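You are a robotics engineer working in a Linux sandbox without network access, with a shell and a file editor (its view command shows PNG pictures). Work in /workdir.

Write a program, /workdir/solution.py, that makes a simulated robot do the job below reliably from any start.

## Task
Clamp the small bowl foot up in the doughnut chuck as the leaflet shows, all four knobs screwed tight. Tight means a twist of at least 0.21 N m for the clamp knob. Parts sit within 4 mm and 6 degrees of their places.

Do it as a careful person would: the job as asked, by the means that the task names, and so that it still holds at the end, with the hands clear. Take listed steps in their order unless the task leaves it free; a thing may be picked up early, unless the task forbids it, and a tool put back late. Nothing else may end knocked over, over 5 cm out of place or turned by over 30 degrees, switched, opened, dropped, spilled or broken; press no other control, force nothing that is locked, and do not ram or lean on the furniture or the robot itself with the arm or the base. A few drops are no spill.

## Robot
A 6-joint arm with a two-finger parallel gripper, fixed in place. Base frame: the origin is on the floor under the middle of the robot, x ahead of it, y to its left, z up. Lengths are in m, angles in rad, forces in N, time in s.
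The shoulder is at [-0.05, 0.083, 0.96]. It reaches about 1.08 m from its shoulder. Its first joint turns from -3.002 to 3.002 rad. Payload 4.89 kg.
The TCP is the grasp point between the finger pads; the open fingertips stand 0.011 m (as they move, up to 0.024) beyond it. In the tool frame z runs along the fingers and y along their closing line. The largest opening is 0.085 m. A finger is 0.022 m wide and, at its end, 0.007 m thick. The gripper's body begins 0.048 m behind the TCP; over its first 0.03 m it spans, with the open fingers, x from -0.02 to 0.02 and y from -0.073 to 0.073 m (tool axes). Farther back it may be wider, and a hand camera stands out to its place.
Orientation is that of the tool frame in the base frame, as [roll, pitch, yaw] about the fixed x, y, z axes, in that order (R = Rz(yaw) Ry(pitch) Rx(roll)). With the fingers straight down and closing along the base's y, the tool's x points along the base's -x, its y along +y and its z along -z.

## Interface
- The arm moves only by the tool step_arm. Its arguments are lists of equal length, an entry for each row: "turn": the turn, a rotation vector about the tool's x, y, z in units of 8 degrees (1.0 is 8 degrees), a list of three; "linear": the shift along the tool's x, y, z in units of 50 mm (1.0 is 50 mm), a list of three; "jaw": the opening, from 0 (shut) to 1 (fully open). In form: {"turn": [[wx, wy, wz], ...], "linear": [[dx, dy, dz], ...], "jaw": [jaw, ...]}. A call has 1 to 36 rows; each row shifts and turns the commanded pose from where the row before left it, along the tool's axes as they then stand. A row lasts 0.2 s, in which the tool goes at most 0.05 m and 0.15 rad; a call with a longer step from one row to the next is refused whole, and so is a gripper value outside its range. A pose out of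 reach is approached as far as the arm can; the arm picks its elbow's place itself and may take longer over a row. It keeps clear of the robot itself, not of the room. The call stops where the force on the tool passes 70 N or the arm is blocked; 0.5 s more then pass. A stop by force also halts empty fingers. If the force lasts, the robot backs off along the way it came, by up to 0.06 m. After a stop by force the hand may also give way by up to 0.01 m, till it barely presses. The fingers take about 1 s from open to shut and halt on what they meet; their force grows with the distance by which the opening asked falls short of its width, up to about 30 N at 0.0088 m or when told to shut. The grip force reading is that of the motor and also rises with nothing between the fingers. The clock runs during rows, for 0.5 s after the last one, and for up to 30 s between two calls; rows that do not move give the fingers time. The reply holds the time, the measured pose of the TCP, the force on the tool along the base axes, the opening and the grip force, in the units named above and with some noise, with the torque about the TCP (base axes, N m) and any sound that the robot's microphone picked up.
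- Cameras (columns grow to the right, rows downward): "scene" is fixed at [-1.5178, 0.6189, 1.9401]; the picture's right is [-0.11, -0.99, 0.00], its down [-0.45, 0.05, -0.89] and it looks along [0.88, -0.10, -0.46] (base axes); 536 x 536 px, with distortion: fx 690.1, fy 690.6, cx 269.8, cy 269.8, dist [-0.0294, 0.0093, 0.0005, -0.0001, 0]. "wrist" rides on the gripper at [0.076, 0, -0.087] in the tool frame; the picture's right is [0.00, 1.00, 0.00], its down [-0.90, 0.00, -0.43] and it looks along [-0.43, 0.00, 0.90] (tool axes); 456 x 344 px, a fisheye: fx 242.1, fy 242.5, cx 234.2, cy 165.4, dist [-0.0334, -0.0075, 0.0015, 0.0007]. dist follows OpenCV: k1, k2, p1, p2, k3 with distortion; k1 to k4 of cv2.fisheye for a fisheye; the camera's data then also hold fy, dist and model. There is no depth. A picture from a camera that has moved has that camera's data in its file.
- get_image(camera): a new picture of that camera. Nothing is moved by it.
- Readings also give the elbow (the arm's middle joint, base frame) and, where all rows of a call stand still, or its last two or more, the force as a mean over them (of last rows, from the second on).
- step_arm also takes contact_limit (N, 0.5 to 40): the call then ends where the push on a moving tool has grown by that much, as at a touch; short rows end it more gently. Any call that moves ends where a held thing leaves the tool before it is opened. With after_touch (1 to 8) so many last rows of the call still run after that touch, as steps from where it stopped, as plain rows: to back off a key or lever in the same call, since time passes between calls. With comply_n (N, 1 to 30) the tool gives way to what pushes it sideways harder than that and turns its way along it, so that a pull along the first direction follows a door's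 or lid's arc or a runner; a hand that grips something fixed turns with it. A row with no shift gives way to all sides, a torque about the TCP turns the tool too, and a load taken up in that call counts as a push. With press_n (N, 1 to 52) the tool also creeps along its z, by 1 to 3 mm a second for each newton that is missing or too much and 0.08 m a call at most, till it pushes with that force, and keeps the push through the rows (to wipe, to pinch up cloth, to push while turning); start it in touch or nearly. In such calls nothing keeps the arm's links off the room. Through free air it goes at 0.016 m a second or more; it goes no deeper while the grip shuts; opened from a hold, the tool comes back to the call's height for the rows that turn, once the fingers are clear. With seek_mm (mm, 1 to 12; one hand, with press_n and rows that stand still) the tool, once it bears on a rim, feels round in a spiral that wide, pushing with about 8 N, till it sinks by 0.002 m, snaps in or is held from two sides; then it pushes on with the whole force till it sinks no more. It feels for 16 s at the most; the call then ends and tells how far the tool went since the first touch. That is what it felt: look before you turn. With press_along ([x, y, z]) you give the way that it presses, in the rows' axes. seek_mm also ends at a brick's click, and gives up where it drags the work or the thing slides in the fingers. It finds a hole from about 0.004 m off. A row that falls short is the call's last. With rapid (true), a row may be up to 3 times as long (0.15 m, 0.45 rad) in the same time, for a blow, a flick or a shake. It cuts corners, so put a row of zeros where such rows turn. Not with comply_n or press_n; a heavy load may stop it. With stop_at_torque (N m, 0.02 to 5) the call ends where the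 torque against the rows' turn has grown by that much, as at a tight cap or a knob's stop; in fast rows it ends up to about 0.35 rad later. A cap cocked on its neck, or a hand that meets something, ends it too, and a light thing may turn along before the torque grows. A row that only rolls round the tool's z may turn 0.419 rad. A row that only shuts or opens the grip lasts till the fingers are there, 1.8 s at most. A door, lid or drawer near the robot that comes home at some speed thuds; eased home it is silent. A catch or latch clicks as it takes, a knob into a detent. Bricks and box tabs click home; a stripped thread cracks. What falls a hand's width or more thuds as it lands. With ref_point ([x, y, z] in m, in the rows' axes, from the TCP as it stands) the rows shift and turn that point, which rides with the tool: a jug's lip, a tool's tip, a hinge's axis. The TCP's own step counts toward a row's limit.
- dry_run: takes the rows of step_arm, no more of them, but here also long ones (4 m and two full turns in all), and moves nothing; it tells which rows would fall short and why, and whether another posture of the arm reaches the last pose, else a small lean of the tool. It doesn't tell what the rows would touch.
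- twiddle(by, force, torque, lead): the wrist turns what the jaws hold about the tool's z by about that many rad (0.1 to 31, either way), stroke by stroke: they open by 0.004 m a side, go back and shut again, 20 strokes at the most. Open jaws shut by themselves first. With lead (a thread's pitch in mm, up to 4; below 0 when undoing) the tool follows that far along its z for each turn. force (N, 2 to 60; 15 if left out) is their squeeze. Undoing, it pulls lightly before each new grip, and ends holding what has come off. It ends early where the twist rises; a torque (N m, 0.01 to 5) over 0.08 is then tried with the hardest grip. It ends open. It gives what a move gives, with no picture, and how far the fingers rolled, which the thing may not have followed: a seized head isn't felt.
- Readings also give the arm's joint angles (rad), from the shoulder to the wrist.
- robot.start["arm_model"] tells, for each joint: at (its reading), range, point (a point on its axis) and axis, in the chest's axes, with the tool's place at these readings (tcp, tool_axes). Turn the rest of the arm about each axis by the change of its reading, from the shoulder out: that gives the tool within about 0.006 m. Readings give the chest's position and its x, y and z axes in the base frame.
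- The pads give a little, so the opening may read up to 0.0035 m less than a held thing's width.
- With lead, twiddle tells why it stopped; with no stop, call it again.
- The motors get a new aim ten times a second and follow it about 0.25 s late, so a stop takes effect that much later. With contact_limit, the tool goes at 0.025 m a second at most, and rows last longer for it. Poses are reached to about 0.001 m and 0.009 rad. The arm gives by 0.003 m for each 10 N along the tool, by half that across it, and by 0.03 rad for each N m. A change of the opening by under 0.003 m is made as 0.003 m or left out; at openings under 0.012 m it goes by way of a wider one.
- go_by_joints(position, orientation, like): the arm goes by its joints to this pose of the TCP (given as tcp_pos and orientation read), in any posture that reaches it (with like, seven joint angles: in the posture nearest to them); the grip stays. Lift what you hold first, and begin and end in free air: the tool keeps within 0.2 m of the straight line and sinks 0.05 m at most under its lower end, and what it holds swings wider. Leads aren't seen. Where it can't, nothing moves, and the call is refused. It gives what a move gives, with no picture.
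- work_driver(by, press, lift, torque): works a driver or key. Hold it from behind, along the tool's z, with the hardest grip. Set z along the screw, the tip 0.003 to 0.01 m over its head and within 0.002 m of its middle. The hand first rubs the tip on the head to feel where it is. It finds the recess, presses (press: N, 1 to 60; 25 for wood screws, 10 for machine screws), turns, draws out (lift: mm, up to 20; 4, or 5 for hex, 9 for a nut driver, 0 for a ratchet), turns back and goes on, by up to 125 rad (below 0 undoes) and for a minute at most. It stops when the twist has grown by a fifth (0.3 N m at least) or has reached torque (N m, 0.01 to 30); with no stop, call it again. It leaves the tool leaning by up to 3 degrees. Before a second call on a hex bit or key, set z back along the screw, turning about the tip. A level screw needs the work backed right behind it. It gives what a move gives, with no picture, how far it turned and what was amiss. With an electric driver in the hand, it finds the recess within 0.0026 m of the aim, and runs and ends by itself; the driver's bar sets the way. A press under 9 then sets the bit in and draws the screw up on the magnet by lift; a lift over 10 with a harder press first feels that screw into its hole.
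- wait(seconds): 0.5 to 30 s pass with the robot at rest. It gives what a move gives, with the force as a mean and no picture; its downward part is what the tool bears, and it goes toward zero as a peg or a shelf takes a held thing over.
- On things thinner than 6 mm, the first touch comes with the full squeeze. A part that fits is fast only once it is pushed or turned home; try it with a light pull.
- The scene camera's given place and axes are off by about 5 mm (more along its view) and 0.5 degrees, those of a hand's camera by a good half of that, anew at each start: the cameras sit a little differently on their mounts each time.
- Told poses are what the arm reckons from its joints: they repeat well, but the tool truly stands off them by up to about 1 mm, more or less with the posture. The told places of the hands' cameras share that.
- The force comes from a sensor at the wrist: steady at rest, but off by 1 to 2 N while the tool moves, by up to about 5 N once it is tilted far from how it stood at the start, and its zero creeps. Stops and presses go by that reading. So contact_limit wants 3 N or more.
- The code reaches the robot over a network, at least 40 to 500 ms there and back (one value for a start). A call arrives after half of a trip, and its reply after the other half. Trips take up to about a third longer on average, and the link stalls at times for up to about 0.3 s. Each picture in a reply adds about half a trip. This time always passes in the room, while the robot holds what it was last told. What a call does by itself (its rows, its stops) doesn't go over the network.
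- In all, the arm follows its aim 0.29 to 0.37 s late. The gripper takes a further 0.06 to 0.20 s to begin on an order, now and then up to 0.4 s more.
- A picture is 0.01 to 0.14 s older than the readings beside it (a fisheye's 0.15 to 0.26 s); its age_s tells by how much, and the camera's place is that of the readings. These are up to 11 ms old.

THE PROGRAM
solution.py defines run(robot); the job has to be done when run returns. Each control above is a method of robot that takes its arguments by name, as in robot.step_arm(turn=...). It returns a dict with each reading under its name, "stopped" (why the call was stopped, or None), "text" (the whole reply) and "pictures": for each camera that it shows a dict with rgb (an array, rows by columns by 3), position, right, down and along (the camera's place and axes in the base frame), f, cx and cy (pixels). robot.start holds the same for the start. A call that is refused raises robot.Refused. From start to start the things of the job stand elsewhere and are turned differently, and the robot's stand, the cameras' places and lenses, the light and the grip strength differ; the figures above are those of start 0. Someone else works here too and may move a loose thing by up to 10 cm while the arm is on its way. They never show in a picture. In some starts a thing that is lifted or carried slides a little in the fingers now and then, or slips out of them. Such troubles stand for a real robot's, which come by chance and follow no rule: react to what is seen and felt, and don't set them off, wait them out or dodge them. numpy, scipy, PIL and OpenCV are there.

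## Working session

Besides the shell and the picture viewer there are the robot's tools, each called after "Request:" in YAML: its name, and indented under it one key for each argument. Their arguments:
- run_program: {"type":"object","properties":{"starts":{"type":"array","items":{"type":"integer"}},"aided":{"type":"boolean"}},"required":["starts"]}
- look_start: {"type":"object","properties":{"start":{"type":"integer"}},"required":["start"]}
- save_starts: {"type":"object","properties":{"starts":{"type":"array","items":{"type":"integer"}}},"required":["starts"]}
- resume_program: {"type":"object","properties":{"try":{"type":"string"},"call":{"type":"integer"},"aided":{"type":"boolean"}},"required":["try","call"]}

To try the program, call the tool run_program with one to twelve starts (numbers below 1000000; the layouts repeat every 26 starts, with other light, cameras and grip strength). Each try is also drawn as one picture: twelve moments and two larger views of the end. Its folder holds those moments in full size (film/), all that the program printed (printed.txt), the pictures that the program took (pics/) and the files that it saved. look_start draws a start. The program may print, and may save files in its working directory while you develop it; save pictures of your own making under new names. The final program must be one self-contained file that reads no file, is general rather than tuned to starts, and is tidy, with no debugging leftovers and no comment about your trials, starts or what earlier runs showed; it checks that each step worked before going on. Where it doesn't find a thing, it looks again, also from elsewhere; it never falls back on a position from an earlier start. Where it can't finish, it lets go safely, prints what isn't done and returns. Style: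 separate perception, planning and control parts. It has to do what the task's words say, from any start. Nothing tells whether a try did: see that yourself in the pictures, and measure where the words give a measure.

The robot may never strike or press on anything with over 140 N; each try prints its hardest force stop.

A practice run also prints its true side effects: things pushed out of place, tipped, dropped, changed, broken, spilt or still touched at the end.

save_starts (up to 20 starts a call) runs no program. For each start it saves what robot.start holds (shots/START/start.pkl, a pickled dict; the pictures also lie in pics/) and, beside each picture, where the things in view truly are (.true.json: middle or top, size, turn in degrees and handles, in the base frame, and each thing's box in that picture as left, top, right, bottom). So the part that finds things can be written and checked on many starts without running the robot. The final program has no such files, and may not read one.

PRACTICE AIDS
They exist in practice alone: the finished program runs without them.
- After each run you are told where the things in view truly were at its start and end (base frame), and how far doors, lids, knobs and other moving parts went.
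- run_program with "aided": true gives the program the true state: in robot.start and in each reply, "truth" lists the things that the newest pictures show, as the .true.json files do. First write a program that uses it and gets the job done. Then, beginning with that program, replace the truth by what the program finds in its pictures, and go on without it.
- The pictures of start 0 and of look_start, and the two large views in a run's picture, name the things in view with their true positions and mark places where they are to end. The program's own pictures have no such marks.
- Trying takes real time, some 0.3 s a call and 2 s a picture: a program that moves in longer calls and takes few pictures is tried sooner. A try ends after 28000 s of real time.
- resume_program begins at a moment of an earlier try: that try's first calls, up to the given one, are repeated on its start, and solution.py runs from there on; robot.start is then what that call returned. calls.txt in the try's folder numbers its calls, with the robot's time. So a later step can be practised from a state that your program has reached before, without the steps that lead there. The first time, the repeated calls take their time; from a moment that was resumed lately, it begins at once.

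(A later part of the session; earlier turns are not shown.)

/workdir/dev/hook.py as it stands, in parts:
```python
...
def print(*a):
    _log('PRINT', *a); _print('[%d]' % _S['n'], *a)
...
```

Request:
run_program:
  starts: [15600,15601,15602,15603,15604,15605,15606,15607,15608,15609,15610,15611]

```text
start 15600: the program ran to its end; ended at 1496 s after 335 calls; force stops 0; side effects: none; picture: runs/062_start15600/film.png
truly, at the start (base frame, m): centring block middle [0.856, 0.337, 0.76], turned -49.0 degrees; rim pad middle [0.454, 0.782, 0.744], turned 20.0 degrees; small tenoned bowl middle [0.728, 0.265, 0.77], turned -58.0 degrees; cork collar middle [0.357, 0.61, 0.744], turned -126.0 degrees; clamp ring middle [0.569, 0.571, 0.746], turned 41.0 degrees; stop sleeve middle [0.919, 0.242, 0.771], turned -139.0 degrees; stop sleeve middle [0.757, 0.149, 0.771], turned -5.0 degrees; stop sleeve middle [1.031, 0.311, 0.771], turned -166.0 degrees; stop sleeve middle [0.839, 0.163, 0.771], turned -42.0 degrees; clamp knob middle [0.603, 0.301, 0.749], turned -152.0 degrees; clamp knob middle [0.578, 0.387, 0.749], turned 165.0 degrees; clamp knob middle [0.461, 0.482, 0.749], turned 101.0 degrees; clamp knob middle [0.397, 0.513, 0.749], turned -158.0 degrees
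truly, at the end (base frame, m): rim pad middle [0.692, 0.412, 0.8], turned 16.0 degrees; small tenoned bowl middle [0.692, 0.412, 0.834], turned -73.0 degrees; cork collar middle [0.692, 0.412, 0.854], turned -127.0 degrees; clamp ring middle [0.691, 0.411, 0.864], turned 45.0 degrees; stop sleeve middle [0.691, 0.333, 0.827], turned -79.0 degrees; stop sleeve middle [0.613, 0.412, 0.827], turned -34.0 degrees; stop sleeve middle [0.691, 0.49, 0.827], turned -95.0 degrees; clamp knob middle [0.613, 0.412, 0.88], turned 122.0 degrees; clamp knob middle [0.692, 0.333, 0.88], turned 128.0 degrees; clamp knob middle [0.771, 0.412, 0.88], turned 75.0 degrees; clamp knob middle [0.692, 0.491, 0.88], turned 160.0 degrees; doughnut chuck leaflet middle [0.799, 0.59, 0.887], turned -45.0 degrees
Trying again: the fingers shut to 0 mm instead of 32 mm.
Done: the bowl is clamped and all four knobs are tight.

start 15601: the program ran to its end; ended at 1499 s after 324 calls; force stops 0; side effects: none; picture: runs/062_start15601/film.png
truly, at the start (base frame, m): centring block middle [0.818, 0.347, 0.76], turned -128.0 degrees; rim pad middle [0.422, 0.898, 0.744], turned -160.0 degrees; small tenoned bowl middle [0.7, 0.285, 0.77], turned -45.0 degrees; cork collar middle [0.314, 0.729, 0.744], turned -176.0 degrees; clamp ring middle [0.522, 0.631, 0.746], turned -45.0 degrees; stop sleeve middle [0.709, 0.157, 0.771], turned 24.0 degrees; stop sleeve middle [0.886, 0.19, 0.771], turned -111.0 degrees; clamp knob middle [0.472, 0.427, 0.749], turned 152.0 degrees; clamp knob middle [0.573, 0.333, 0.749], turned -151.0 degrees; clamp knob middle [0.338, 0.542, 0.749], turned 37.0 degrees; clamp knob middle [0.248, 0.846, 0.749], turned 13.0 degrees
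truly, at the end (base frame, m): rim pad middle [0.656, 0.447, 0.8], turned -157.0 degrees; small tenoned bowl middle [0.657, 0.448, 0.834], turned -45.0 degrees; cork collar middle [0.656, 0.448, 0.854], turned -176.0 degrees; clamp ring middle [0.656, 0.447, 0.864], turned -45.0 degrees; stop sleeve middle [0.577, 0.447, 0.827], turned -108.0 degrees; stop sleeve middle [0.656, 0.526, 0.827], turned -37.0 degrees; stop sleeve middle [0.656, 0.368, 0.827], turned -51.0 degrees; clamp knob middle [0.656, 0.526, 0.88], turned 73.0 degrees; clamp knob middle [0.577, 0.447, 0.88], turned 128.0 degrees; clamp knob middle [0.735, 0.447, 0.88], turned -38.0 degrees; clamp knob middle [0.656, 0.368, 0.88], turned -22.0 degrees; doughnut chuck leaflet middle [0.764, 0.625, 0.887], turned -45.0 degrees
Trying again: the fingers shut to 0 mm instead of 32 mm.
Done: the bowl is clamped and all four knobs are tight.

start 15602: the program ran to its end; ended at 1603 s after 348 calls; force stops 0; side effects: none; picture: runs/062_start15602/film.png
truly, at the start (base frame, m): centring block middle [0.692, 0.331, 0.76], turned -42.0 degrees; rim pad middle [0.252, 0.806, 0.744], turned -51.0 degrees; small tenoned bowl middle [0.545, 0.266, 0.77], turned 160.0 degrees; cork collar middle [0.12, 0.702, 0.744], turned 25.0 degrees; clamp ring middle [0.42, 0.5, 0.746], turned -133.0 degrees; stop sleeve middle [0.66, 0.12, 0.771], turned 128.0 degrees; stop sleeve middle [0.657, 0.21, 0.771], turned 172.0 degrees; stop sleeve middle [0.76, 0.282, 0.771], turned 163.0 degrees; stop sleeve middle [0.62, 0.182, 0.771], turned -173.0 degrees; clamp knob middle [0.247, 0.612, 0.749], turned -161.0 degrees; clamp knob middle [0.395, 0.326, 0.749], turned -104.0 degrees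; clamp knob middle [0.315, 0.642, 0.749], turned 86.0 degrees; clamp knob middle [0.337, 0.386, 0.749], turned 123.0 degrees; doughnut chuck leaflet middle [0.678, 0.564, 0.887], turned -45.0 degrees
truly, at the end (base frame, m): rim pad middle [0.551, 0.411, 0.8], turned -50.0 degrees; small tenoned bowl middle [0.55, 0.412, 0.834], turned 160.0 degrees; cork collar middle [0.55, 0.412, 0.854], turned 25.0 degrees; clamp ring middle [0.55, 0.412, 0.864], turned -135.0 degrees; stop sleeve middle [0.549, 0.49, 0.827], turned 154.0 degrees; stop sleeve middle [0.471, 0.412, 0.827], turned 133.0 degrees; stop sleeve middle [0.551, 0.333, 0.827], turned -160.0 degrees; clamp knob middle [0.55, 0.491, 0.88], turned 121.0 degrees; clamp knob middle [0.55, 0.333, 0.88], turned -156.0 degrees; clamp knob middle [0.629, 0.412, 0.88], turned 7.0 degrees; clamp knob middle [0.471, 0.412, 0.88], turned 44.0 degrees; doughnut chuck leaflet middle [0.678, 0.564, 0.887], turned -45.0 degrees
Trying again: the part left the fingers.
Trying again: the fingers shut to 0 mm instead of 19 mm.
Trying again: the part left the fingers.
Done: the bowl is clamped and all four knobs are tight.

start 15603: the program ran to its end; ended at 1440 s after 292 calls; force stops 0; side effects: none; picture: runs/062_start15603/film.png
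truly, at the start (base frame, m): centring block middle [0.727, 0.332, 0.76], turned -48.0 degrees; rim pad middle [0.343, 0.801, 0.744], turned -88.0 degrees; small tenoned bowl middle [0.659, 0.195, 0.77], turned -44.0 degrees; cork collar middle [0.131, 0.639, 0.744], turned 146.0 degrees; clamp ring middle [0.424, 0.554, 0.746], turned -56.0 degrees; stop sleeve middle [0.847, 0.236, 0.771], turned -14.0 degrees; stop sleeve middle [0.741, 0.092, 0.771], turned -82.0 degrees; stop sleeve middle [0.601, 0.294, 0.771], turned -96.0 degrees; stop sleeve middle [0.647, 0.466, 0.771], turned -58.0 degrees; clamp knob middle [0.507, 0.261, 0.749], turned 65.0 degrees; clamp knob middle [0.28, 0.616, 0.749], turned 132.0 degrees; clamp knob middle [0.165, 0.778, 0.749], turned 175.0 degrees; clamp knob middle [0.24, 0.665, 0.749], turned -48.0 degrees; doughnut chuck leaflet middle [0.658, 0.59, 0.887], turned -45.0 degrees
truly, at the end (base frame, m): rim pad middle [0.55, 0.413, 0.8], turned -89.0 degrees; small tenoned bowl middle [0.551, 0.413, 0.834], turned -44.0 degrees; cork collar middle [0.551, 0.412, 0.854], turned 145.0 degrees; clamp ring middle [0.55, 0.411, 0.864], turned -45.0 degrees; stop sleeve middle [0.55, 0.333, 0.827], turned 46.0 degrees; stop sleeve middle [0.55, 0.491, 0.827], turned 38.0 degrees; stop sleeve middle [0.47, 0.411, 0.827], turned -171.0 degrees; clamp knob middle [0.55, 0.333, 0.88], turned 1.0 degrees; clamp knob middle [0.55, 0.491, 0.88], turned 112.0 degrees; clamp knob middle [0.629, 0.412, 0.88], turned 93.0 degrees; clamp knob middle [0.471, 0.412, 0.88], turned -131.0 degrees; doughnut chuck leaflet middle [0.658, 0.59, 0.887], turned -45.0 degrees
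Done: the bowl is clamped and all four knobs are tight.

start 15604: the program ran to its end; ended at 1514 s after 325 calls; force stops 0; side effects: none; picture: runs/062_start15604/film.png
truly, at the start (base frame, m): centring block middle [0.875, 0.386, 0.76], turned -39.0 degrees; rim pad middle [0.425, 0.838, 0.744], turned 129.0 degrees; small tenoned bowl middle [0.776, 0.289, 0.77], turned -62.0 degrees; cork collar middle [0.308, 0.685, 0.744], turned -157.0 degrees; clamp ring middle [0.584, 0.636, 0.746], turned -46.0 degrees; stop sleeve middle [1.002, 0.399, 0.771], turned -24.0 degrees; stop sleeve middle [0.663, 0.267, 0.771], turned 54.0 degrees; stop sleeve middle [0.629, 0.497, 0.771], turned -5.0 degrees; stop sleeve middle [0.904, 0.254, 0.771], turned -135.0 degrees; clamp knob middle [0.536, 0.501, 0.749], turned -134.0 degrees; clamp knob middle [0.605, 0.414, 0.749], turned 26.0 degrees; clamp knob middle [0.429, 0.606, 0.749], turned -19.0 degrees; clamp knob middle [0.478, 0.72, 0.749], turned 125.0 degrees
truly, at the end (base frame, m): rim pad middle [0.727, 0.446, 0.8], turned 54.0 degrees; small tenoned bowl middle [0.727, 0.447, 0.834], turned -62.0 degrees; cork collar middle [0.727, 0.447, 0.854], turned -158.0 degrees; clamp ring middle [0.727, 0.446, 0.864], turned -135.0 degrees; stop sleeve middle [0.648, 0.447, 0.827], turned 21.0 degrees; stop sleeve middle [0.727, 0.369, 0.827], turned 86.0 degrees; clamp knob middle [0.806, 0.447, 0.88], turned 145.0 degrees; clamp knob middle [0.727, 0.368, 0.88], turned -17.0 degrees; clamp knob middle [0.648, 0.447, 0.88], turned -106.0 degrees; clamp knob middle [0.727, 0.526, 0.88], turned 53.0 degrees; doughnut chuck leaflet middle [0.835, 0.625, 0.887], turned -45.0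 degrees
Trying again: the fingers shut to 0 mm instead of 32 mm.
Trying again: the part left the fingers.
Done: the bowl is clamped and all four knobs are tight.

start 15605: the program ran to its end; ended at 1475 s after 303 calls; force stops 0; side effects: none; picture: runs/062_start15605/film.png
truly, at the start (base frame, m): centring block middle [0.881, 0.229, 0.76], turned 118.0 degrees; rim pad middle [0.44, 0.748, 0.744], turned -158.0 degrees; small tenoned bowl middle [0.713, 0.163, 0.77], turned -152.0 degrees; cork collar middle [0.286, 0.634, 0.744], turned -152.0 degrees; clamp ring middle [0.533, 0.534, 0.746], turned -44.0 degrees; stop sleeve middle [0.8, 0.066, 0.771], turned -168.0 degrees; stop sleeve middle [0.844, 0.315, 0.771], turned -35.0 degrees; stop sleeve middle [1.056, 0.304, 0.771], turned -158.0 degrees; stop sleeve middle [0.829, 0.019, 0.771], turned -86.0 degrees; clamp knob middle [0.354, 0.545, 0.749], turned 151.0 degrees; clamp knob middle [0.547, 0.354, 0.749], turned 47.0 degrees; clamp knob middle [0.429, 0.395, 0.749], turned 167.0 degrees; clamp knob middle [0.395, 0.486, 0.749], turned -27.0 degrees
truly, at the end (base frame, m): rim pad middle [0.692, 0.34, 0.8], turned -158.0 degrees; small tenoned bowl middle [0.692, 0.341, 0.834], turned -152.0 degrees; cork collar middle [0.692, 0.341, 0.854], turned -152.0 degrees; clamp ring middle [0.691, 0.342, 0.864], turned -45.0 degrees; stop sleeve middle [0.691, 0.42, 0.827], turned -168.0 degrees; stop sleeve middle [0.692, 0.263, 0.827], turned -5.0 degrees; stop sleeve middle [0.612, 0.341, 0.827], turned -57.0 degrees; clamp knob middle [0.613, 0.341, 0.88], turned 112.0 degrees; clamp knob middle [0.692, 0.262, 0.88], turned 39.0 degrees; clamp knob middle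 [0.771, 0.341, 0.88], turned 144.0 degrees; clamp knob middle [0.692, 0.42, 0.88], turned -108.0 degrees; doughnut chuck leaflet middle [0.801, 0.522, 0.887], turned -46.0 degrees
Done: the bowl is clamped and all four knobs are tight.

start 15606: the program ran to its end; ended at 1374 s after 300 calls; force stops 0; side effects: none; picture: runs/062_start15606/film.png
truly, at the start (base frame, m): centring block middle [0.802, 0.089, 0.76], turned 135.0 degrees; rim pad middle [0.316, 0.746, 0.744], turned 159.0 degrees; small tenoned bowl middle [0.707, 0.205, 0.77], turned -100.0 degrees; cork collar middle [0.225, 0.596, 0.744], turned 46.0 degrees; clamp ring middle [0.486, 0.525, 0.746], turned -45.0 degrees; stop sleeve middle [0.852, 0.167, 0.771], turned -72.0 degrees; stop sleeve middle [0.519, 0.242, 0.771], turned -109.0 degrees; stop sleeve middle [0.838, 0.246, 0.771], turned -92.0 degrees; stop sleeve middle [0.929, 0.161, 0.771], turned 154.0 degrees; clamp knob middle [0.373, 0.374, 0.749], turned 113.0 degrees; clamp knob middle [0.473, 0.276, 0.749], turned 51.0 degrees; clamp knob middle [0.5, 0.338, 0.749], turned -127.0 degrees; clamp knob middle [0.346, 0.434, 0.749], turned 46.0 degrees
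truly, at the end (base frame, m): rim pad middle [0.62, 0.341, 0.8], turned 159.0 degrees; small tenoned bowl middle [0.621, 0.341, 0.834], turned -100.0 degrees; cork collar middle [0.62, 0.341, 0.854], turned 45.0 degrees; clamp ring middle [0.621, 0.34, 0.864], turned -45.0 degrees; stop sleeve middle [0.62, 0.42, 0.827], turned -57.0 degrees; stop sleeve middle [0.542, 0.341, 0.827], turned -138.0 degrees; stop sleeve middle [0.621, 0.263, 0.827], turned -131.0 degrees; clamp knob middle [0.621, 0.262, 0.88], turned 30.0 degrees; clamp knob middle [0.7, 0.341, 0.88], turned -35.0 degrees; clamp knob middle [0.621, 0.42, 0.88], turned -177.0 degrees; clamp knob middle [0.542, 0.341, 0.88], turned 17.0 degrees; doughnut chuck leaflet middle [0.729, 0.519, 0.887], turned -45.0 degrees
Done: the bowl is clamped and all four knobs are tight.

start 15607: the program ran to its end; ended at 1444 s after 311 calls; force stops 0; side effects: none; picture: runs/062_start15607/film.png
truly, at the start (base frame, m): centring block middle [0.646, 0.321, 0.76], turned 163.0 degrees; rim pad middle [0.327, 0.699, 0.744], turned 134.0 degrees; small tenoned bowl middle [0.527, 0.205, 0.77], turned 111.0 degrees; cork collar middle [0.236, 0.85, 0.744], turned -141.0 degrees; clamp ring middle [0.416, 0.513, 0.746], turned -36.0 degrees; stop sleeve middle [0.841, 0.264, 0.771], turned 54.0 degrees; stop sleeve middle [0.651, 0.168, 0.771], turned -46.0 degrees; stop sleeve middle [0.847, 0.443, 0.771], turned -151.0 degrees; stop sleeve middle [0.719, 0.116, 0.771], turned 46.0 degrees; clamp knob middle [0.257, 0.613, 0.749], turned 173.0 degrees; clamp knob middle [0.046, 0.708, 0.749], turned -29.0 degrees; clamp knob middle [0.277, 0.451, 0.749], turned -45.0 degrees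; clamp knob middle [0.463, 0.318, 0.749], turned 53.0 degrees; doughnut chuck leaflet middle [0.613, 0.628, 0.887], turned -46.0 degrees
truly, at the end (base frame, m): rim pad middle [0.549, 0.412, 0.8], turned 134.0 degrees; small tenoned bowl middle [0.55, 0.413, 0.834], turned 112.0 degrees; cork collar middle [0.55, 0.412, 0.854], turned -141.0 degrees; clamp ring middle [0.55, 0.413, 0.864], turned -45.0 degrees; stop sleeve middle [0.55, 0.491, 0.827], turned -17.0 degrees; stop sleeve middle [0.471, 0.411, 0.827], turned -165.0 degrees; stop sleeve middle [0.55, 0.333, 0.827], turned 105.0 degrees; clamp knob middle [0.55, 0.333, 0.88], turned 146.0 degrees; clamp knob middle [0.55, 0.491, 0.88], turned -70.0 degrees; clamp knob middle [0.629, 0.412, 0.88], turned -77.0 degrees; clamp knob middle [0.471, 0.412, 0.88], turned 12.0 degrees; doughnut chuck leaflet middle [0.613, 0.628, 0.887], turned -46.0 degrees
Trying again: the fingers shut to 0 mm instead of 44 mm.
Done: the bowl is clamped and all four knobs are tight.

start 15608: the program ran to its end; ended at 1414 s after 291 calls; force stops 0; side effects: none; picture: runs/062_start15608/film.png
truly, at the start (base frame, m): centring block middle [0.939, 0.382, 0.76], turned 21.0 degrees; rim pad middle [0.463, 0.813, 0.744], turned 76.0 degrees; small tenoned bowl middle [0.719, 0.302, 0.77], turned -11.0 degrees; cork collar middle [0.296, 0.726, 0.744], turned -2.0 degrees; clamp ring middle [0.566, 0.588, 0.746], turned -44.0 degrees; stop sleeve middle [0.909, 0.274, 0.771], turned -113.0 degrees; stop sleeve middle [0.596, 0.42, 0.771], turned -45.0 degrees; stop sleeve middle [0.814, 0.214, 0.771], turned -95.0 degrees; stop sleeve middle [0.841, 0.152, 0.771], turned 117.0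 degrees; clamp knob middle [0.601, 0.351, 0.749], turned 45.0 degrees; clamp knob middle [0.536, 0.433, 0.749], turned 124.0 degrees; clamp knob middle [0.467, 0.494, 0.749], turned 69.0 degrees; clamp knob middle [0.394, 0.644, 0.749], turned 166.0 degrees
truly, at the end (base frame, m): rim pad middle [0.692, 0.482, 0.8], turned 74.0 degrees; small tenoned bowl middle [0.691, 0.483, 0.834], turned -11.0 degrees; cork collar middle [0.691, 0.483, 0.854], turned -6.0 degrees; clamp ring middle [0.691, 0.482, 0.864], turned -45.0 degrees; stop sleeve middle [0.613, 0.483, 0.827], turned -83.0 degrees; stop sleeve middle [0.691, 0.403, 0.827], turned -15.0 degrees; stop sleeve middle [0.691, 0.562, 0.827], turned -110.0 degrees; clamp knob middle [0.613, 0.482, 0.88], turned -23.0 degrees; clamp knob middle [0.771, 0.482, 0.88], turned 78.0 degrees; clamp knob middle [0.692, 0.561, 0.88], turned 9.0 degrees; clamp knob middle [0.692, 0.403, 0.88], turned 81.0 degrees; doughnut chuck leaflet middle [0.799, 0.661, 0.887], turned -45.0 degrees
Done: the bowl is clamped and all four knobs are tight.

start 15609: the program ran to its end; ended at 1440 s after 306 calls; force stops 0; side effects: none; picture: runs/062_start15609/film.png
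truly, at the start (base frame, m): centring block middle [0.459, -0.881, 0.76], turned 168.0 degrees; rim pad middle [0.925, -0.335, 0.744], turned -41.0 degrees; small tenoned bowl middle [0.352, -0.634, 0.77], turned -143.0 degrees; cork collar middle [0.79, -0.161, 0.744], turned -27.0 degrees; clamp ring middle [0.663, -0.466, 0.746], turned -124.0 degrees; stop sleeve middle [0.31, -0.763, 0.771], turned 78.0 degrees; stop sleeve middle [0.57, -0.681, 0.771], turned -48.0 degrees; stop sleeve middle [0.202, -0.744, 0.771], turned 102.0 degrees; stop sleeve middle [0.352, -0.785, 0.771], turned -137.0 degrees; clamp knob middle [0.449, -0.746, 0.749], turned 22.0 degrees; clamp knob middle [0.687, -0.213, 0.749], turned -11.0 degrees; clamp knob middle [0.644, -0.279, 0.749], turned -17.0 degrees; clamp knob middle [0.51, -0.347, 0.749], turned -129.0 degrees
truly, at the end (base frame, m): rim pad middle [0.517, -0.586, 0.8], turned -26.0 degrees; small tenoned bowl middle [0.518, -0.585, 0.834], turned -143.0 degrees; cork collar middle [0.519, -0.585, 0.854], turned -28.0 degrees; clamp ring middle [0.517, -0.585, 0.864], turned -135.0 degrees; stop sleeve middle [0.438, -0.585, 0.827], turned 123.0 degrees; stop sleeve middle [0.597, -0.585, 0.827], turned -168.0 degrees; stop sleeve middle [0.517, -0.506, 0.827], turned -152.0 degrees; clamp knob middle [0.596, -0.586, 0.88], turned -66.0 degrees; clamp knob middle [0.438, -0.586, 0.88], turned -88.0 degrees; clamp knob middle [0.517, -0.665, 0.88], turned -102.0 degrees; clamp knob middle [0.517, -0.507, 0.88], turned 145.0 degrees; doughnut chuck leaflet middle [0.696, -0.694, 0.887], turned -135.0 degrees
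Trying again: the part left the fingers.
Done: the bowl is clamped and all four knobs are tight.

start 15610: the program ran to its end; ended at 1647 s after 341 calls; force stops 0; side effects: none; picture: runs/062_start15610/film.png
truly, at the start (base frame, m): centring block middle [0.566, -0.676, 0.76], turned -132.0 degrees; rim pad middle [1.069, -0.253, 0.744], turned 145.0 degrees; small tenoned bowl middle [0.415, -0.617, 0.77], turned -113.0 degrees; cork collar middle [0.975, -0.106, 0.744], turned -161.0 degrees; clamp ring middle [0.838, -0.335, 0.746], turned -37.0 degrees; stop sleeve middle [0.52, -0.557, 0.771], turned 38.0 degrees; stop sleeve middle [0.64, -0.621, 0.771], turned -93.0 degrees; stop sleeve middle [0.523, -0.763, 0.771], turned -68.0 degrees; stop sleeve middle [0.448, -0.743, 0.771], turned -36.0 degrees; clamp knob middle [0.497, -0.468, 0.749], turned 122.0 degrees; clamp knob middle [0.728, -0.226, 0.749], turned -13.0 degrees; clamp knob middle [0.674, -0.372, 0.749], turned -132.0 degrees; clamp knob middle [0.886, -0.174, 0.749], turned -162.0 degrees
truly, at the end (base frame, m): rim pad middle [0.659, -0.515, 0.8], turned 161.0 degrees; small tenoned bowl middle [0.66, -0.515, 0.834], turned -118.0 degrees; cork collar middle [0.659, -0.515, 0.854], turned -161.0 degrees; clamp ring middle [0.66, -0.515, 0.864], turned -45.0 degrees; stop sleeve middle [0.581, -0.514, 0.827], turned 53.0 degrees; stop sleeve middle [0.738, -0.515, 0.827], turned 39.0 degrees; stop sleeve middle [0.66, -0.436, 0.827], turned -23.0 degrees; clamp knob middle [0.58, -0.515, 0.88], turned 97.0 degrees; clamp knob middle [0.659, -0.436, 0.88], turned -59.0 degrees; clamp knob middle [0.738, -0.515, 0.88], turned 155.0 degrees;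 clamp knob middle [0.659, -0.594, 0.88], turned 132.0 degrees; doughnut chuck leaflet middle [0.838, -0.623, 0.887], turned -134.0 degrees
Trying again: the hand touched something on its way.
Trying again: the part left the fingers.
Done: the bowl is clamped and all four knobs are tight.

start 15611: the program ran to its end; ended at 1701 s after 370 calls; force stops 0; side effects: none; picture: runs/062_start15611/film.png
truly, at the start (base frame, m): centring block middle [0.184, -0.749, 0.76], turned -137.0 degrees; rim pad middle [0.723, -0.255, 0.744], turned 9.0 degrees; small tenoned bowl middle [0.073, -0.576, 0.77], turned 4.0 degrees; cork collar middle [0.62, -0.11, 0.744], turned 155.0 degrees; clamp ring middle [0.44, -0.383, 0.746], turned -125.0 degrees; stop sleeve middle [0.156, -0.648, 0.771], turned 124.0 degrees; stop sleeve middle [0.152, -0.839, 0.771], turned 70.0 degrees; stop sleeve middle [0.111, -0.707, 0.771], turned -73.0 degrees; stop sleeve middle [-0.017, -0.652, 0.771], turned -46.0 degrees; clamp knob middle [0.195, -0.514, 0.749], turned 42.0 degrees; clamp knob middle [0.26, -0.344, 0.749], turned -100.0 degrees; clamp knob middle [0.649, -0.427, 0.749], turned -125.0 degrees; clamp knob middle [0.433, -0.172, 0.749], turned -103.0 degrees; doughnut chuck leaflet middle [0.484, -0.623, 0.887], turned -135.0 degrees
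truly, at the end (base frame, m): rim pad middle [0.305, -0.515, 0.8], turned 8.0 degrees; small tenoned bowl middle [0.306, -0.515, 0.834], turned 4.0 degrees; cork collar middle [0.306, -0.514, 0.854], turned 134.0 degrees; clamp ring middle [0.305, -0.515, 0.864], turned -45.0 degrees; stop sleeve middle [0.385, -0.515, 0.827], turned 154.0 degrees; stop sleeve middle [0.306, -0.435, 0.827], turned 110.0 degrees; stop sleeve middle [0.227, -0.516, 0.827], turned -43.0 degrees; clamp knob middle [0.305, -0.436, 0.88], turned -102.0 degrees; clamp knob middle [0.384, -0.515, 0.88], turned 174.0 degrees; clamp knob middle [0.305, -0.594, 0.88], turned -81.0 degrees; clamp knob middle [0.226, -0.515, 0.88], turned 176.0 degrees; doughnut chuck leaflet middle [0.484, -0.623, 0.887], turned -135.0 degrees
Trying again: the part left the fingers.
Trying again: the part left the fingers.
Trying again: the hand touched something on its way.
Done: the bowl is clamped and all four knobs are tight.
```

View /workdir/runs/062_start15604/film.png

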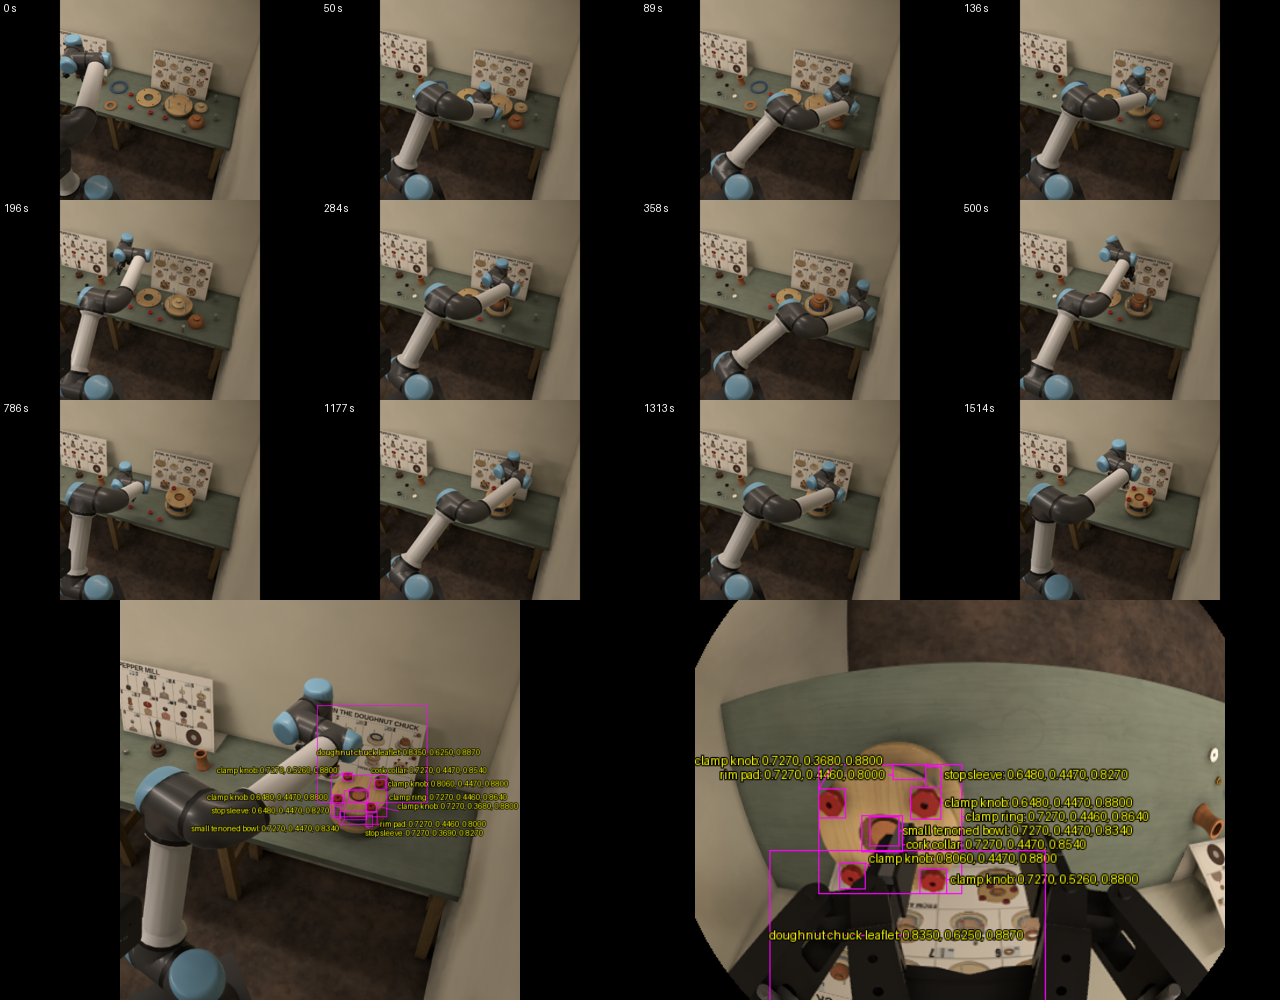

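```bash
cd /workdir; ls runs/062_start15604 runs/062_start15604/film; ls runs/062_start15604/pics | tail -12; cat runs/062_start15604/printed.txt; tail -30 runs/062_start15604/calls.txt | cut -c1-220
```

```text
runs/062_start15604:
calls.txt
film
film.png
pics
printed.txt
solution.py

runs/062_start15604/film:
00_0s.png
01_50s.png
02_89s.png
03_136s.png
04_196s.png
05_284s.png
06_358s.png
07_500s.png
08_786s.png
09_1177s.png
10_1313s.png
11_1514s.png
337_wrist.json
337_wrist.png
352_wrist.json
352_wrist.png
358_wrist.json
358_wrist.png
364_wrist.json
364_wrist.png
370_wrist.json
370_wrist.png
377_wrist.json
377_wrist.png
Trying again: the fingers shut to 0 mm instead of 32 mm.
Trying again: the part left the fingers.
Done: the bowl is clamped and all four knobs are tight.
296 1379.1 s twiddle
297 1380.5 s step_arm
298 1418.0 s twiddle
299 1420.5 s step_arm
300 1420.7 s get_image
301 1423.7 s step_arm
302 1425.1 s step_arm
303 1427.5 s step_arm
304 1440.5 s twiddle
305 1442.9 s step_arm
306 1443.1 s get_image
307 1446.2 s step_arm
308 1447.6 s step_arm
309 1450.0 s step_arm
310 1463.0 s twiddle
311 1465.4 s step_arm
312 1465.6 s get_image
313 1468.0 s step_arm
314 1469.4 s step_arm
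315 1471.9 s step_arm
316 1484.9 s twiddle
317 1487.3 s step_arm
318 1487.5 s get_image
319 1490.5 s step_arm
320 1492.0 s step_arm
321 1494.4 s step_arm
322 1507.4 s twiddle
323 1509.8 s step_arm
324 1510.0 s get_image
325 1513.8 s step_arm
```

```bash
cd /workdir; python3 - <<'E'
import glob,cv2,numpy as np
f=sorted(glob.glob('runs/062_start15604/pics/*_wrist.png')); print(len(f))
sel=f[-34:-14]
ims=[cv2.putText(cv2.resize(cv2.imread(p),None,fx=.6,fy=.6),p.split('/')[-1][:3],(5,20),0,.6,(0,255,255),2) for p in sel]
cv2.imwrite('view/m15604.png',np.vstack([np.hstack(ims[i:i+5]) for i in range(0,20,5)]))
E
cat src/12_bench.py src/14_edges.py src/16_fit.py | head -320
```

```text
68


def likeness(shade, material, spread, darkest=-0.6):
    """0 to 1: how well tints (as differences from the bench's) match a material."""
    miss = np.sum((shade[..., :2] - material[:2]) ** 2, -1)
    return np.exp(-miss / (2 * spread ** 2)) * (shade[..., 2] > material[2] + darkest)


def bench_tint(view):
    """Tint of the bench top: the greenest large patch at bench height within the arm's reach."""
    points = Grid(np.zeros(3), 1.1, 1.1, 0.006).points(BENCH_Z)
    colours, seen = view.sample(points)
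    tints = tint(cv2.blur(colours, (3, 3)))
    tints = tints[ndimage.binary_erosion(seen) & (tints[..., 2] > 3.7) & (tints[..., 1] < 0.05)
                  & (np.linalg.norm(points[..., :2], axis=-1) > 0.35)]
    if len(tints) < 500:
        return None
    warmth = tints[:, 0] + 0.5 * tints[:, 1]
    middle = np.median(tints[warmth <= np.percentile(warmth, 12)], 0)
    for _ in range(6):
        miss = np.linalg.norm(tints[:, :2] - middle[:2], axis=1)
        middle = np.median(tints[miss <= max(0.04, miss.min())], 0)
    return middle


def spot_chuck(view, bench):
    """Rough middle of the chuck, a whole wooden disc with bench round it, and a score from 0 to 1."""
    grid = Grid(np.zeros(3), 1.15, 1.15, 0.005)
    points = grid.points(CHUCK_Z)
    colours, seen = view.sample(points)
    shade = tint(cv2.blur(colours, (3, 3))) - bench
    wood, green = likeness(shade, WOOD, 0.09) * seen, likeness(shade, np.zeros(3), 0.06) * seen
    score = (0.5 * grid.ring_mean(wood, 0.04, CHUCK_RADIUS) + 0.5 * grid.ring_mean(wood, 0, 0.035)
             - 0.7 * grid.ring_mean(wood, CHUCK_RADIUS + 0.005, CHUCK_RADIUS + 0.03))
    score *= np.minimum(grid.ring_mean(green, CHUCK_RADIUS, 0.25) / 0.08, 1)
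    score[np.abs(np.linalg.norm(points[..., :2], axis=-1) - 0.7) > 0.35] = 0
    best = np.unravel_index(score.argmax(), score.shape)
    return points[best], float(score[best])


def bare_bench(view, bench, grid):
    """Cells in which a view shows bare bench."""
    colours, seen = view.sample(grid.points(BENCH_Z))
    shade = tint(cv2.blur(colours, (3, 3))) - bench
    return seen & (np.linalg.norm(shade[..., :2], axis=-1) < 0.06) & (np.abs(shade[..., 2] + 0.3) < 0.7)


def plain_bench(view, bench, grid):
    """Cells near the camera that look like the bench round them, whose tint drifts with the light."""
    points = grid.points(BENCH_Z)
    colours, seen = view.sample(points)
    shade = tint(cv2.blur(colours, (3, 3))) - bench
    green = seen & (np.linalg.norm(shade[..., :2], axis=-1) < 0.1)
    around = grid.ring_mean(shade * green[..., None], 0, 0.04) / (grid.ring_mean(green, 0, 0.04)[..., None] + 0.01)
    near = np.linalg.norm(points - view.place, axis=-1) < 0.6
    return green & near & (np.linalg.norm((shade - around) * [1, 1, 0.1], axis=-1) < 0.06)


def large_patches(mask, least):
    """The patches of a mask that are not thin and have at least so many cells."""
    labels, _ = ndimage.label(ndimage.binary_opening(mask, iterations=2))
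    return (labels > 0) & (np.bincount(labels.ravel()) >= least)[labels]


def bench_cells(views, bench, grid):
    """Cells of bare bench, in patches that reach to near the grid's middle."""
    bare = large_patches(np.any([bare_bench(view, bench, grid) for view in views], 0), 0.01 / grid.cell ** 2)
    labels, _ = ndimage.label(bare)
    near = np.linalg.norm(grid.points(0.0) - grid.middle, axis=-1) < 0.25
    if not (bare & near).any():
        raise Trouble("no bench in view")
    return np.isin(labels, labels[bare & near])


def bench_facing(view, bench, chuck):
    """Yaw that looks straight across the bench: square to its edge on the robot's side."""
    grid = Grid(chuck, 0.6, 0.6, 0.005)
    cells = np.argwhere(bench_cells([view], bench, grid))
    points = grid.point(cells, 0.0)
    yaws = bearing(chuck) + np.radians(np.arange(-50, 50, 0.5))
    depths = points @ heading(yaws).T
    fronts = np.percentile(depths, 0.2, axis=0)
    return yaws[np.argmax(np.sum(depths < fronts + 0.02, axis=0))]


@dataclass
class Bench:
    """The bench top, in a frame whose x runs across it, away from the robot.

    Walls are taken to stand at its back and at its ends. `cards` holds the
    leaflets that lean on it, each as (foot's x, right end's y, left end's y).
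    """
    frame: Pose
    low: np.ndarray
    high: np.ndarray
    cards: list

    @property
    def yaw(self):
        return bearing(self.frame.R[:, 0])

    def room_at(self, points):
        """How far points lie inside the bench's open top."""
        flat = self.frame.to_tool(points)[..., :2]
        room = np.minimum(flat - self.low, self.high - flat).min(-1)
        for foot, right, left in self.cards:
            outside = np.stack([foot - flat[..., 0], right - flat[..., 1], flat[..., 1] - left])
            room = np.minimum(room, outside.max(0))
        return room


def measure_bench(views, bench, chuck, yaw):
    grid = Grid(chuck, 0.45, 1.0, 0.005, yaw)
    frame, points = standing(at_height(chuck, BENCH_Z), yaw), grid.points(BENCH_Z)
    flat = frame.to_tool(points)[..., :2]
    bare = bench_cells(views, bench, grid)
    low, high = np.percentile(flat[bare], [0.1, 99.9], axis=0)
    paper = np.any([seen & (likeness(tint(cv2.blur(colours, (2, 2))) - bench, PAPER, 0.035) > 0.4)
                    for colours, seen in (view.sample(points) for view in views)], 0)
    paper &= ~bare & np.all((flat > low + 0.02) & (flat < high - 0.04), -1)
    labels, count = ndimage.label(large_patches(ndimage.binary_closing(paper, np.ones((3, 9))), 60))
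    cards = []
    for label in range(1, count + 1):
        patch = labels == label
        columns = np.flatnonzero(patch.any(0))
        nearest = flat[patch.argmax(0)[columns], columns]
        foot = np.percentile(nearest[:, 0], 30)
        along = nearest[nearest[:, 0] < foot + 0.02, 1]
        if np.ptp(along) > 0.12:
            cards.append((foot - 0.005, along.min(), along.max()))
    return Bench(frame, low, high, cards)


# Mixes of red, green and blue in which an edge is sought.
COLOUR = np.array([[1.0, -1.0, 0.0], [0.35, 0.35, -0.7], [0.12, 0.12, 0.12]])
HUE = COLOUR[:2]
BRIGHTNESS = np.full((1, 3), 1 / 3)


@dataclass
class Edges:
    """Points of a model's outline (in its own frame) and the lines on which a view shows them.

    `inside` and `outside` are the tints beside each edge; `sought` counts the points that were in sight.
    """
    view: View
    sought: int
    points: np.ndarray
    spots: np.ndarray
    normals: np.ndarray
    inside: np.ndarray
    outside: np.ndarray

    def only(self, keep):
        return Edges(self.view, self.sought, self.points[keep], self.spots[keep], self.normals[keep],
                     self.inside[keep], self.outside[keep])

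    def misses(self, frame):
        """Pixels by which the model, standing at `frame`, misses the edges."""
        return np.sum((self.view.project(frame.to_base(self.points)) - self.spots) * self.normals, -1)


def all_misses(found, frame):
    return np.concatenate([edges.misses(frame) for edges in found] + [np.zeros(0)])


def picture_normals(view, frame, line):
    """Picture positions of a line's points, and the directions that lead out of the model there."""
    points, tangents, outward = line
    spots = view.project(frame.to_base(points))
    normals = unit(view.project(frame.to_base(points + 1e-4 * tangents)) - spots)[:, ::-1] * [1, -1]
    out = view.project(frame.to_base(points + 1e-4 * outward)) - spots
    return spots, normals * np.sign(np.sum(normals * out, -1))[:, None]


def find_edges(view, frame, line, span, mix=COLOUR):
    """The strongest edge within `span` pixels of each point of a line (points, tangents, outward)."""
    points = line[0]
    spots, normals = picture_normals(view, frame, line)
    offsets = np.arange(-span - 2.5, span + 2.6, 0.5)
    across = spots[:, None] + offsets[:, None] * normals[:, None]
    beside = np.array([-0.7, 0, 0.7])[:, None, None, None] * (normals[:, ::-1] * [1, -1])[:, None]
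    colours, seen = view.pixels(across + beside)
    colours, seen = colours.mean(0), seen.all((0, 2)) & in_sight(frame.to_base(points), view.place, view.screens)
    slope = np.linalg.norm(ndimage.gaussian_filter1d(colours @ mix.T, 1.4, axis=1, order=1), axis=-1) * 2
    peak, rows = 5 + slope[:, 5:-5].argmax(1), np.arange(len(points))
    before, top, after = (slope[rows, peak + step] for step in (-1, 0, 1))
    exact = offsets[peak] + 0.25 * (before - after) / np.minimum(before - 2 * top + after, -1e-6)
    edges = Edges(view, int(seen.sum()), points, spots + exact[:, None] * normals, normals,
                  tint(colours[rows, peak - 5]), tint(colours[rows, peak + 5]))
    return edges.only(seen & (top >= np.maximum(before, after)) & (top > 1.5))


def circle(radius, height, count, hole=False, middle=0.0):
    outward = heading(np.arange(count) * 2 * np.pi / count)
    return np.array([middle + outward * radius + UP * height, np.cross(UP, outward), -outward if hole else outward])


def wall_in_view(view, frame, line, depth):
    """Pixels by which the wall under a rim shows beyond that rim; negative where it is turned away."""
    spots, normals = picture_normals(view, frame, line)
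    return np.sum((view.project(frame.to_base(line[0] - UP * depth)) - spots) * normals, -1)


def rod_sides(view, frame, foot, radius, heights):
    side = unit(np.cross(UP, frame.to_tool(view.place) - foot))
    outward = np.repeat([side, -side], len(heights), axis=0)
    points = foot + outward * radius + np.tile(heights, 2)[:, None] * UP
    return np.array([points, np.broadcast_to(UP, points.shape), outward])


def bright_band(view, frame, kind):
    """The outline of what shines on a steel tube that lies on its side: the band that mirrors the room above."""
    middle = bearing(unit(frame.to_tool(view.place) * [1, 1, 0]) + frame.R[2])
    normals = heading(middle + np.linspace(-0.9, 0.9, 9))
    around, heights = np.cross(UP, normals), np.linspace(0.06, 0.94, 12) * kind.height
    ends = [(normals[index] * kind.radius + UP * height, around[index], way * UP)
            for height, way in ((0, -1), (kind.height, 1)) for index in range(1, 8)]
    sides = [(normals[index] * kind.radius + UP * height, UP, way * around[index])
             for index, way in ((0, -1), (-1, 1)) for height in heights]
    return np.swapaxes(ends + sides, 0, 1)


def silhouette(view, frame, profile, count):
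    """The outline of a turned shape in any pose, without the bridges over its hollows."""
    around = 72
    surface = np.concatenate([circle(radius, height, around)[0] for radius, height in profile])
    eye, middle = frame.to_tool(view.place), surface.mean(0)
    sight = unit(middle - eye)
    across = np.linalg.svd(sight[None])[2][1:]
    flat = (surface - eye) @ across.T / ((surface - eye) @ sight)[:, None]
    start = cv2.convexHull(flat.astype(np.float32), returnPoints=False)[:, 0]
    end = np.roll(start, -1)
    reached = np.r_[0, np.cumsum(np.linalg.norm(flat[end] - flat[start], axis=1))]
    piece, part = np.divmod(np.interp(np.arange(count) / count * reached[-1], reached, np.arange(len(reached))), 1)
    start, end = start[piece.astype(int)], end[piece.astype(int)]
    tangents = surface[end] - surface[start]
    points = surface[start] + part[:, None] * tangents
    outward = unit(np.cross(tangents, points - eye))
    outward *= np.sign(np.sum(outward * (points - middle), -1))[:, None]
    return np.array([points, unit(tangents), outward])[:, np.abs(start // around - end // around) <= 1]


def solve(misses, count):
    """Parameters, in units of their spread, that make the misses (pixels) smallest."""
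    def costs(values):
        return np.concatenate([misses(values), 0.4 * values])
    return least_squares(costs, np.zeros(count), loss="soft_l1", f_scale=0.3, max_nfev=20, ftol=1e-4).x


def chuck_edges(view, frame, bench, span, studs):
    rim = circle(CHUCK_RADIUS, 0.0, 90)
    rim = find_edges(view, frame, rim[:, wall_in_view(view, frame, rim, CHUCK_THICKNESS) < 0.2], span)
    found = [rim.only((likeness(rim.inside - bench, WOOD, 0.1) > 0.4)
                      & (np.linalg.norm((rim.outside - bench)[:, :2], axis=1) < 0.1))]
    for foot in STUDS if studs else ():
        sides = rod_sides(view, frame, foot, STUD_RADIUS, np.arange(0.008, 0.08, 0.003))
        rod = find_edges(view, frame, sides, span, HUE)
        found.append(rod.only((likeness(rod.outside - bench, WOOD, 0.1) > 0.4)
                              & (likeness(rod.inside - bench, WOOD, 0.1, darkest=-9) < 0.3)))
    return found


def quarter_yaw(score):
    """Angle, within a quarter turn, at which four points on the studs' circle score best."""
    yaws = np.radians(np.arange(-45, 45, 0.5))
    points = np.linalg.norm(STUDS[0]) * heading(yaws[:, None] + np.arange(4) * np.pi / 2)
    return yaws[ndimage.gaussian_filter1d(score(points).sum(1), 4, mode="wrap").argmax()]


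def measure_chuck(views, middle, bench):
    """Frame of the empty chuck. The camera mount that the views share is set right along with it."""
    mount, first = views[0].mount, standing(at_height(middle, CHUCK_Z))
    spread = np.array([0.003] * 3 + [0.006] * 3 + [0.02, 0.02, 0.0005, 0.05])

    def placed(values):
        steps = values * spread
        mount[:] = steps[:6]
        return first.nudged(np.r_[steps[6:9], 0, 0, steps[9]])

    def refit(frame, spans, studs):
        for span in spans:
            found = [edges for view in views for edges in chuck_edges(view, frame, bench, span, studs)]
            frame = placed(solve(lambda values: all_misses(found, placed(values)), len(spread)))
        return frame, np.abs(all_misses(found, frame))

    def not_wood(feet):
        points = middle + feet[:, :, None] + np.linspace(0.004, 0.02, 5)[:, None] * UP
        return sum(np.sum(seen * (1 - likeness(tint(colours) - bench, WOOD, 0.1, darkest=-9)), -1)
                   for colours, seen in (view.sample(points) for view in views))

    middle = refit(first, (10, 4), studs=False)[0].p
    first = standing(at_height(middle, CHUCK_Z), quarter_yaw(not_wood))
    frame, misses = refit(first, (4, 2), studs=True)
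    if len(misses) < 400 or np.median(misses) > 0.35:
        raise Trouble("what was taken for the chuck does not match its outline")
    return frame
```

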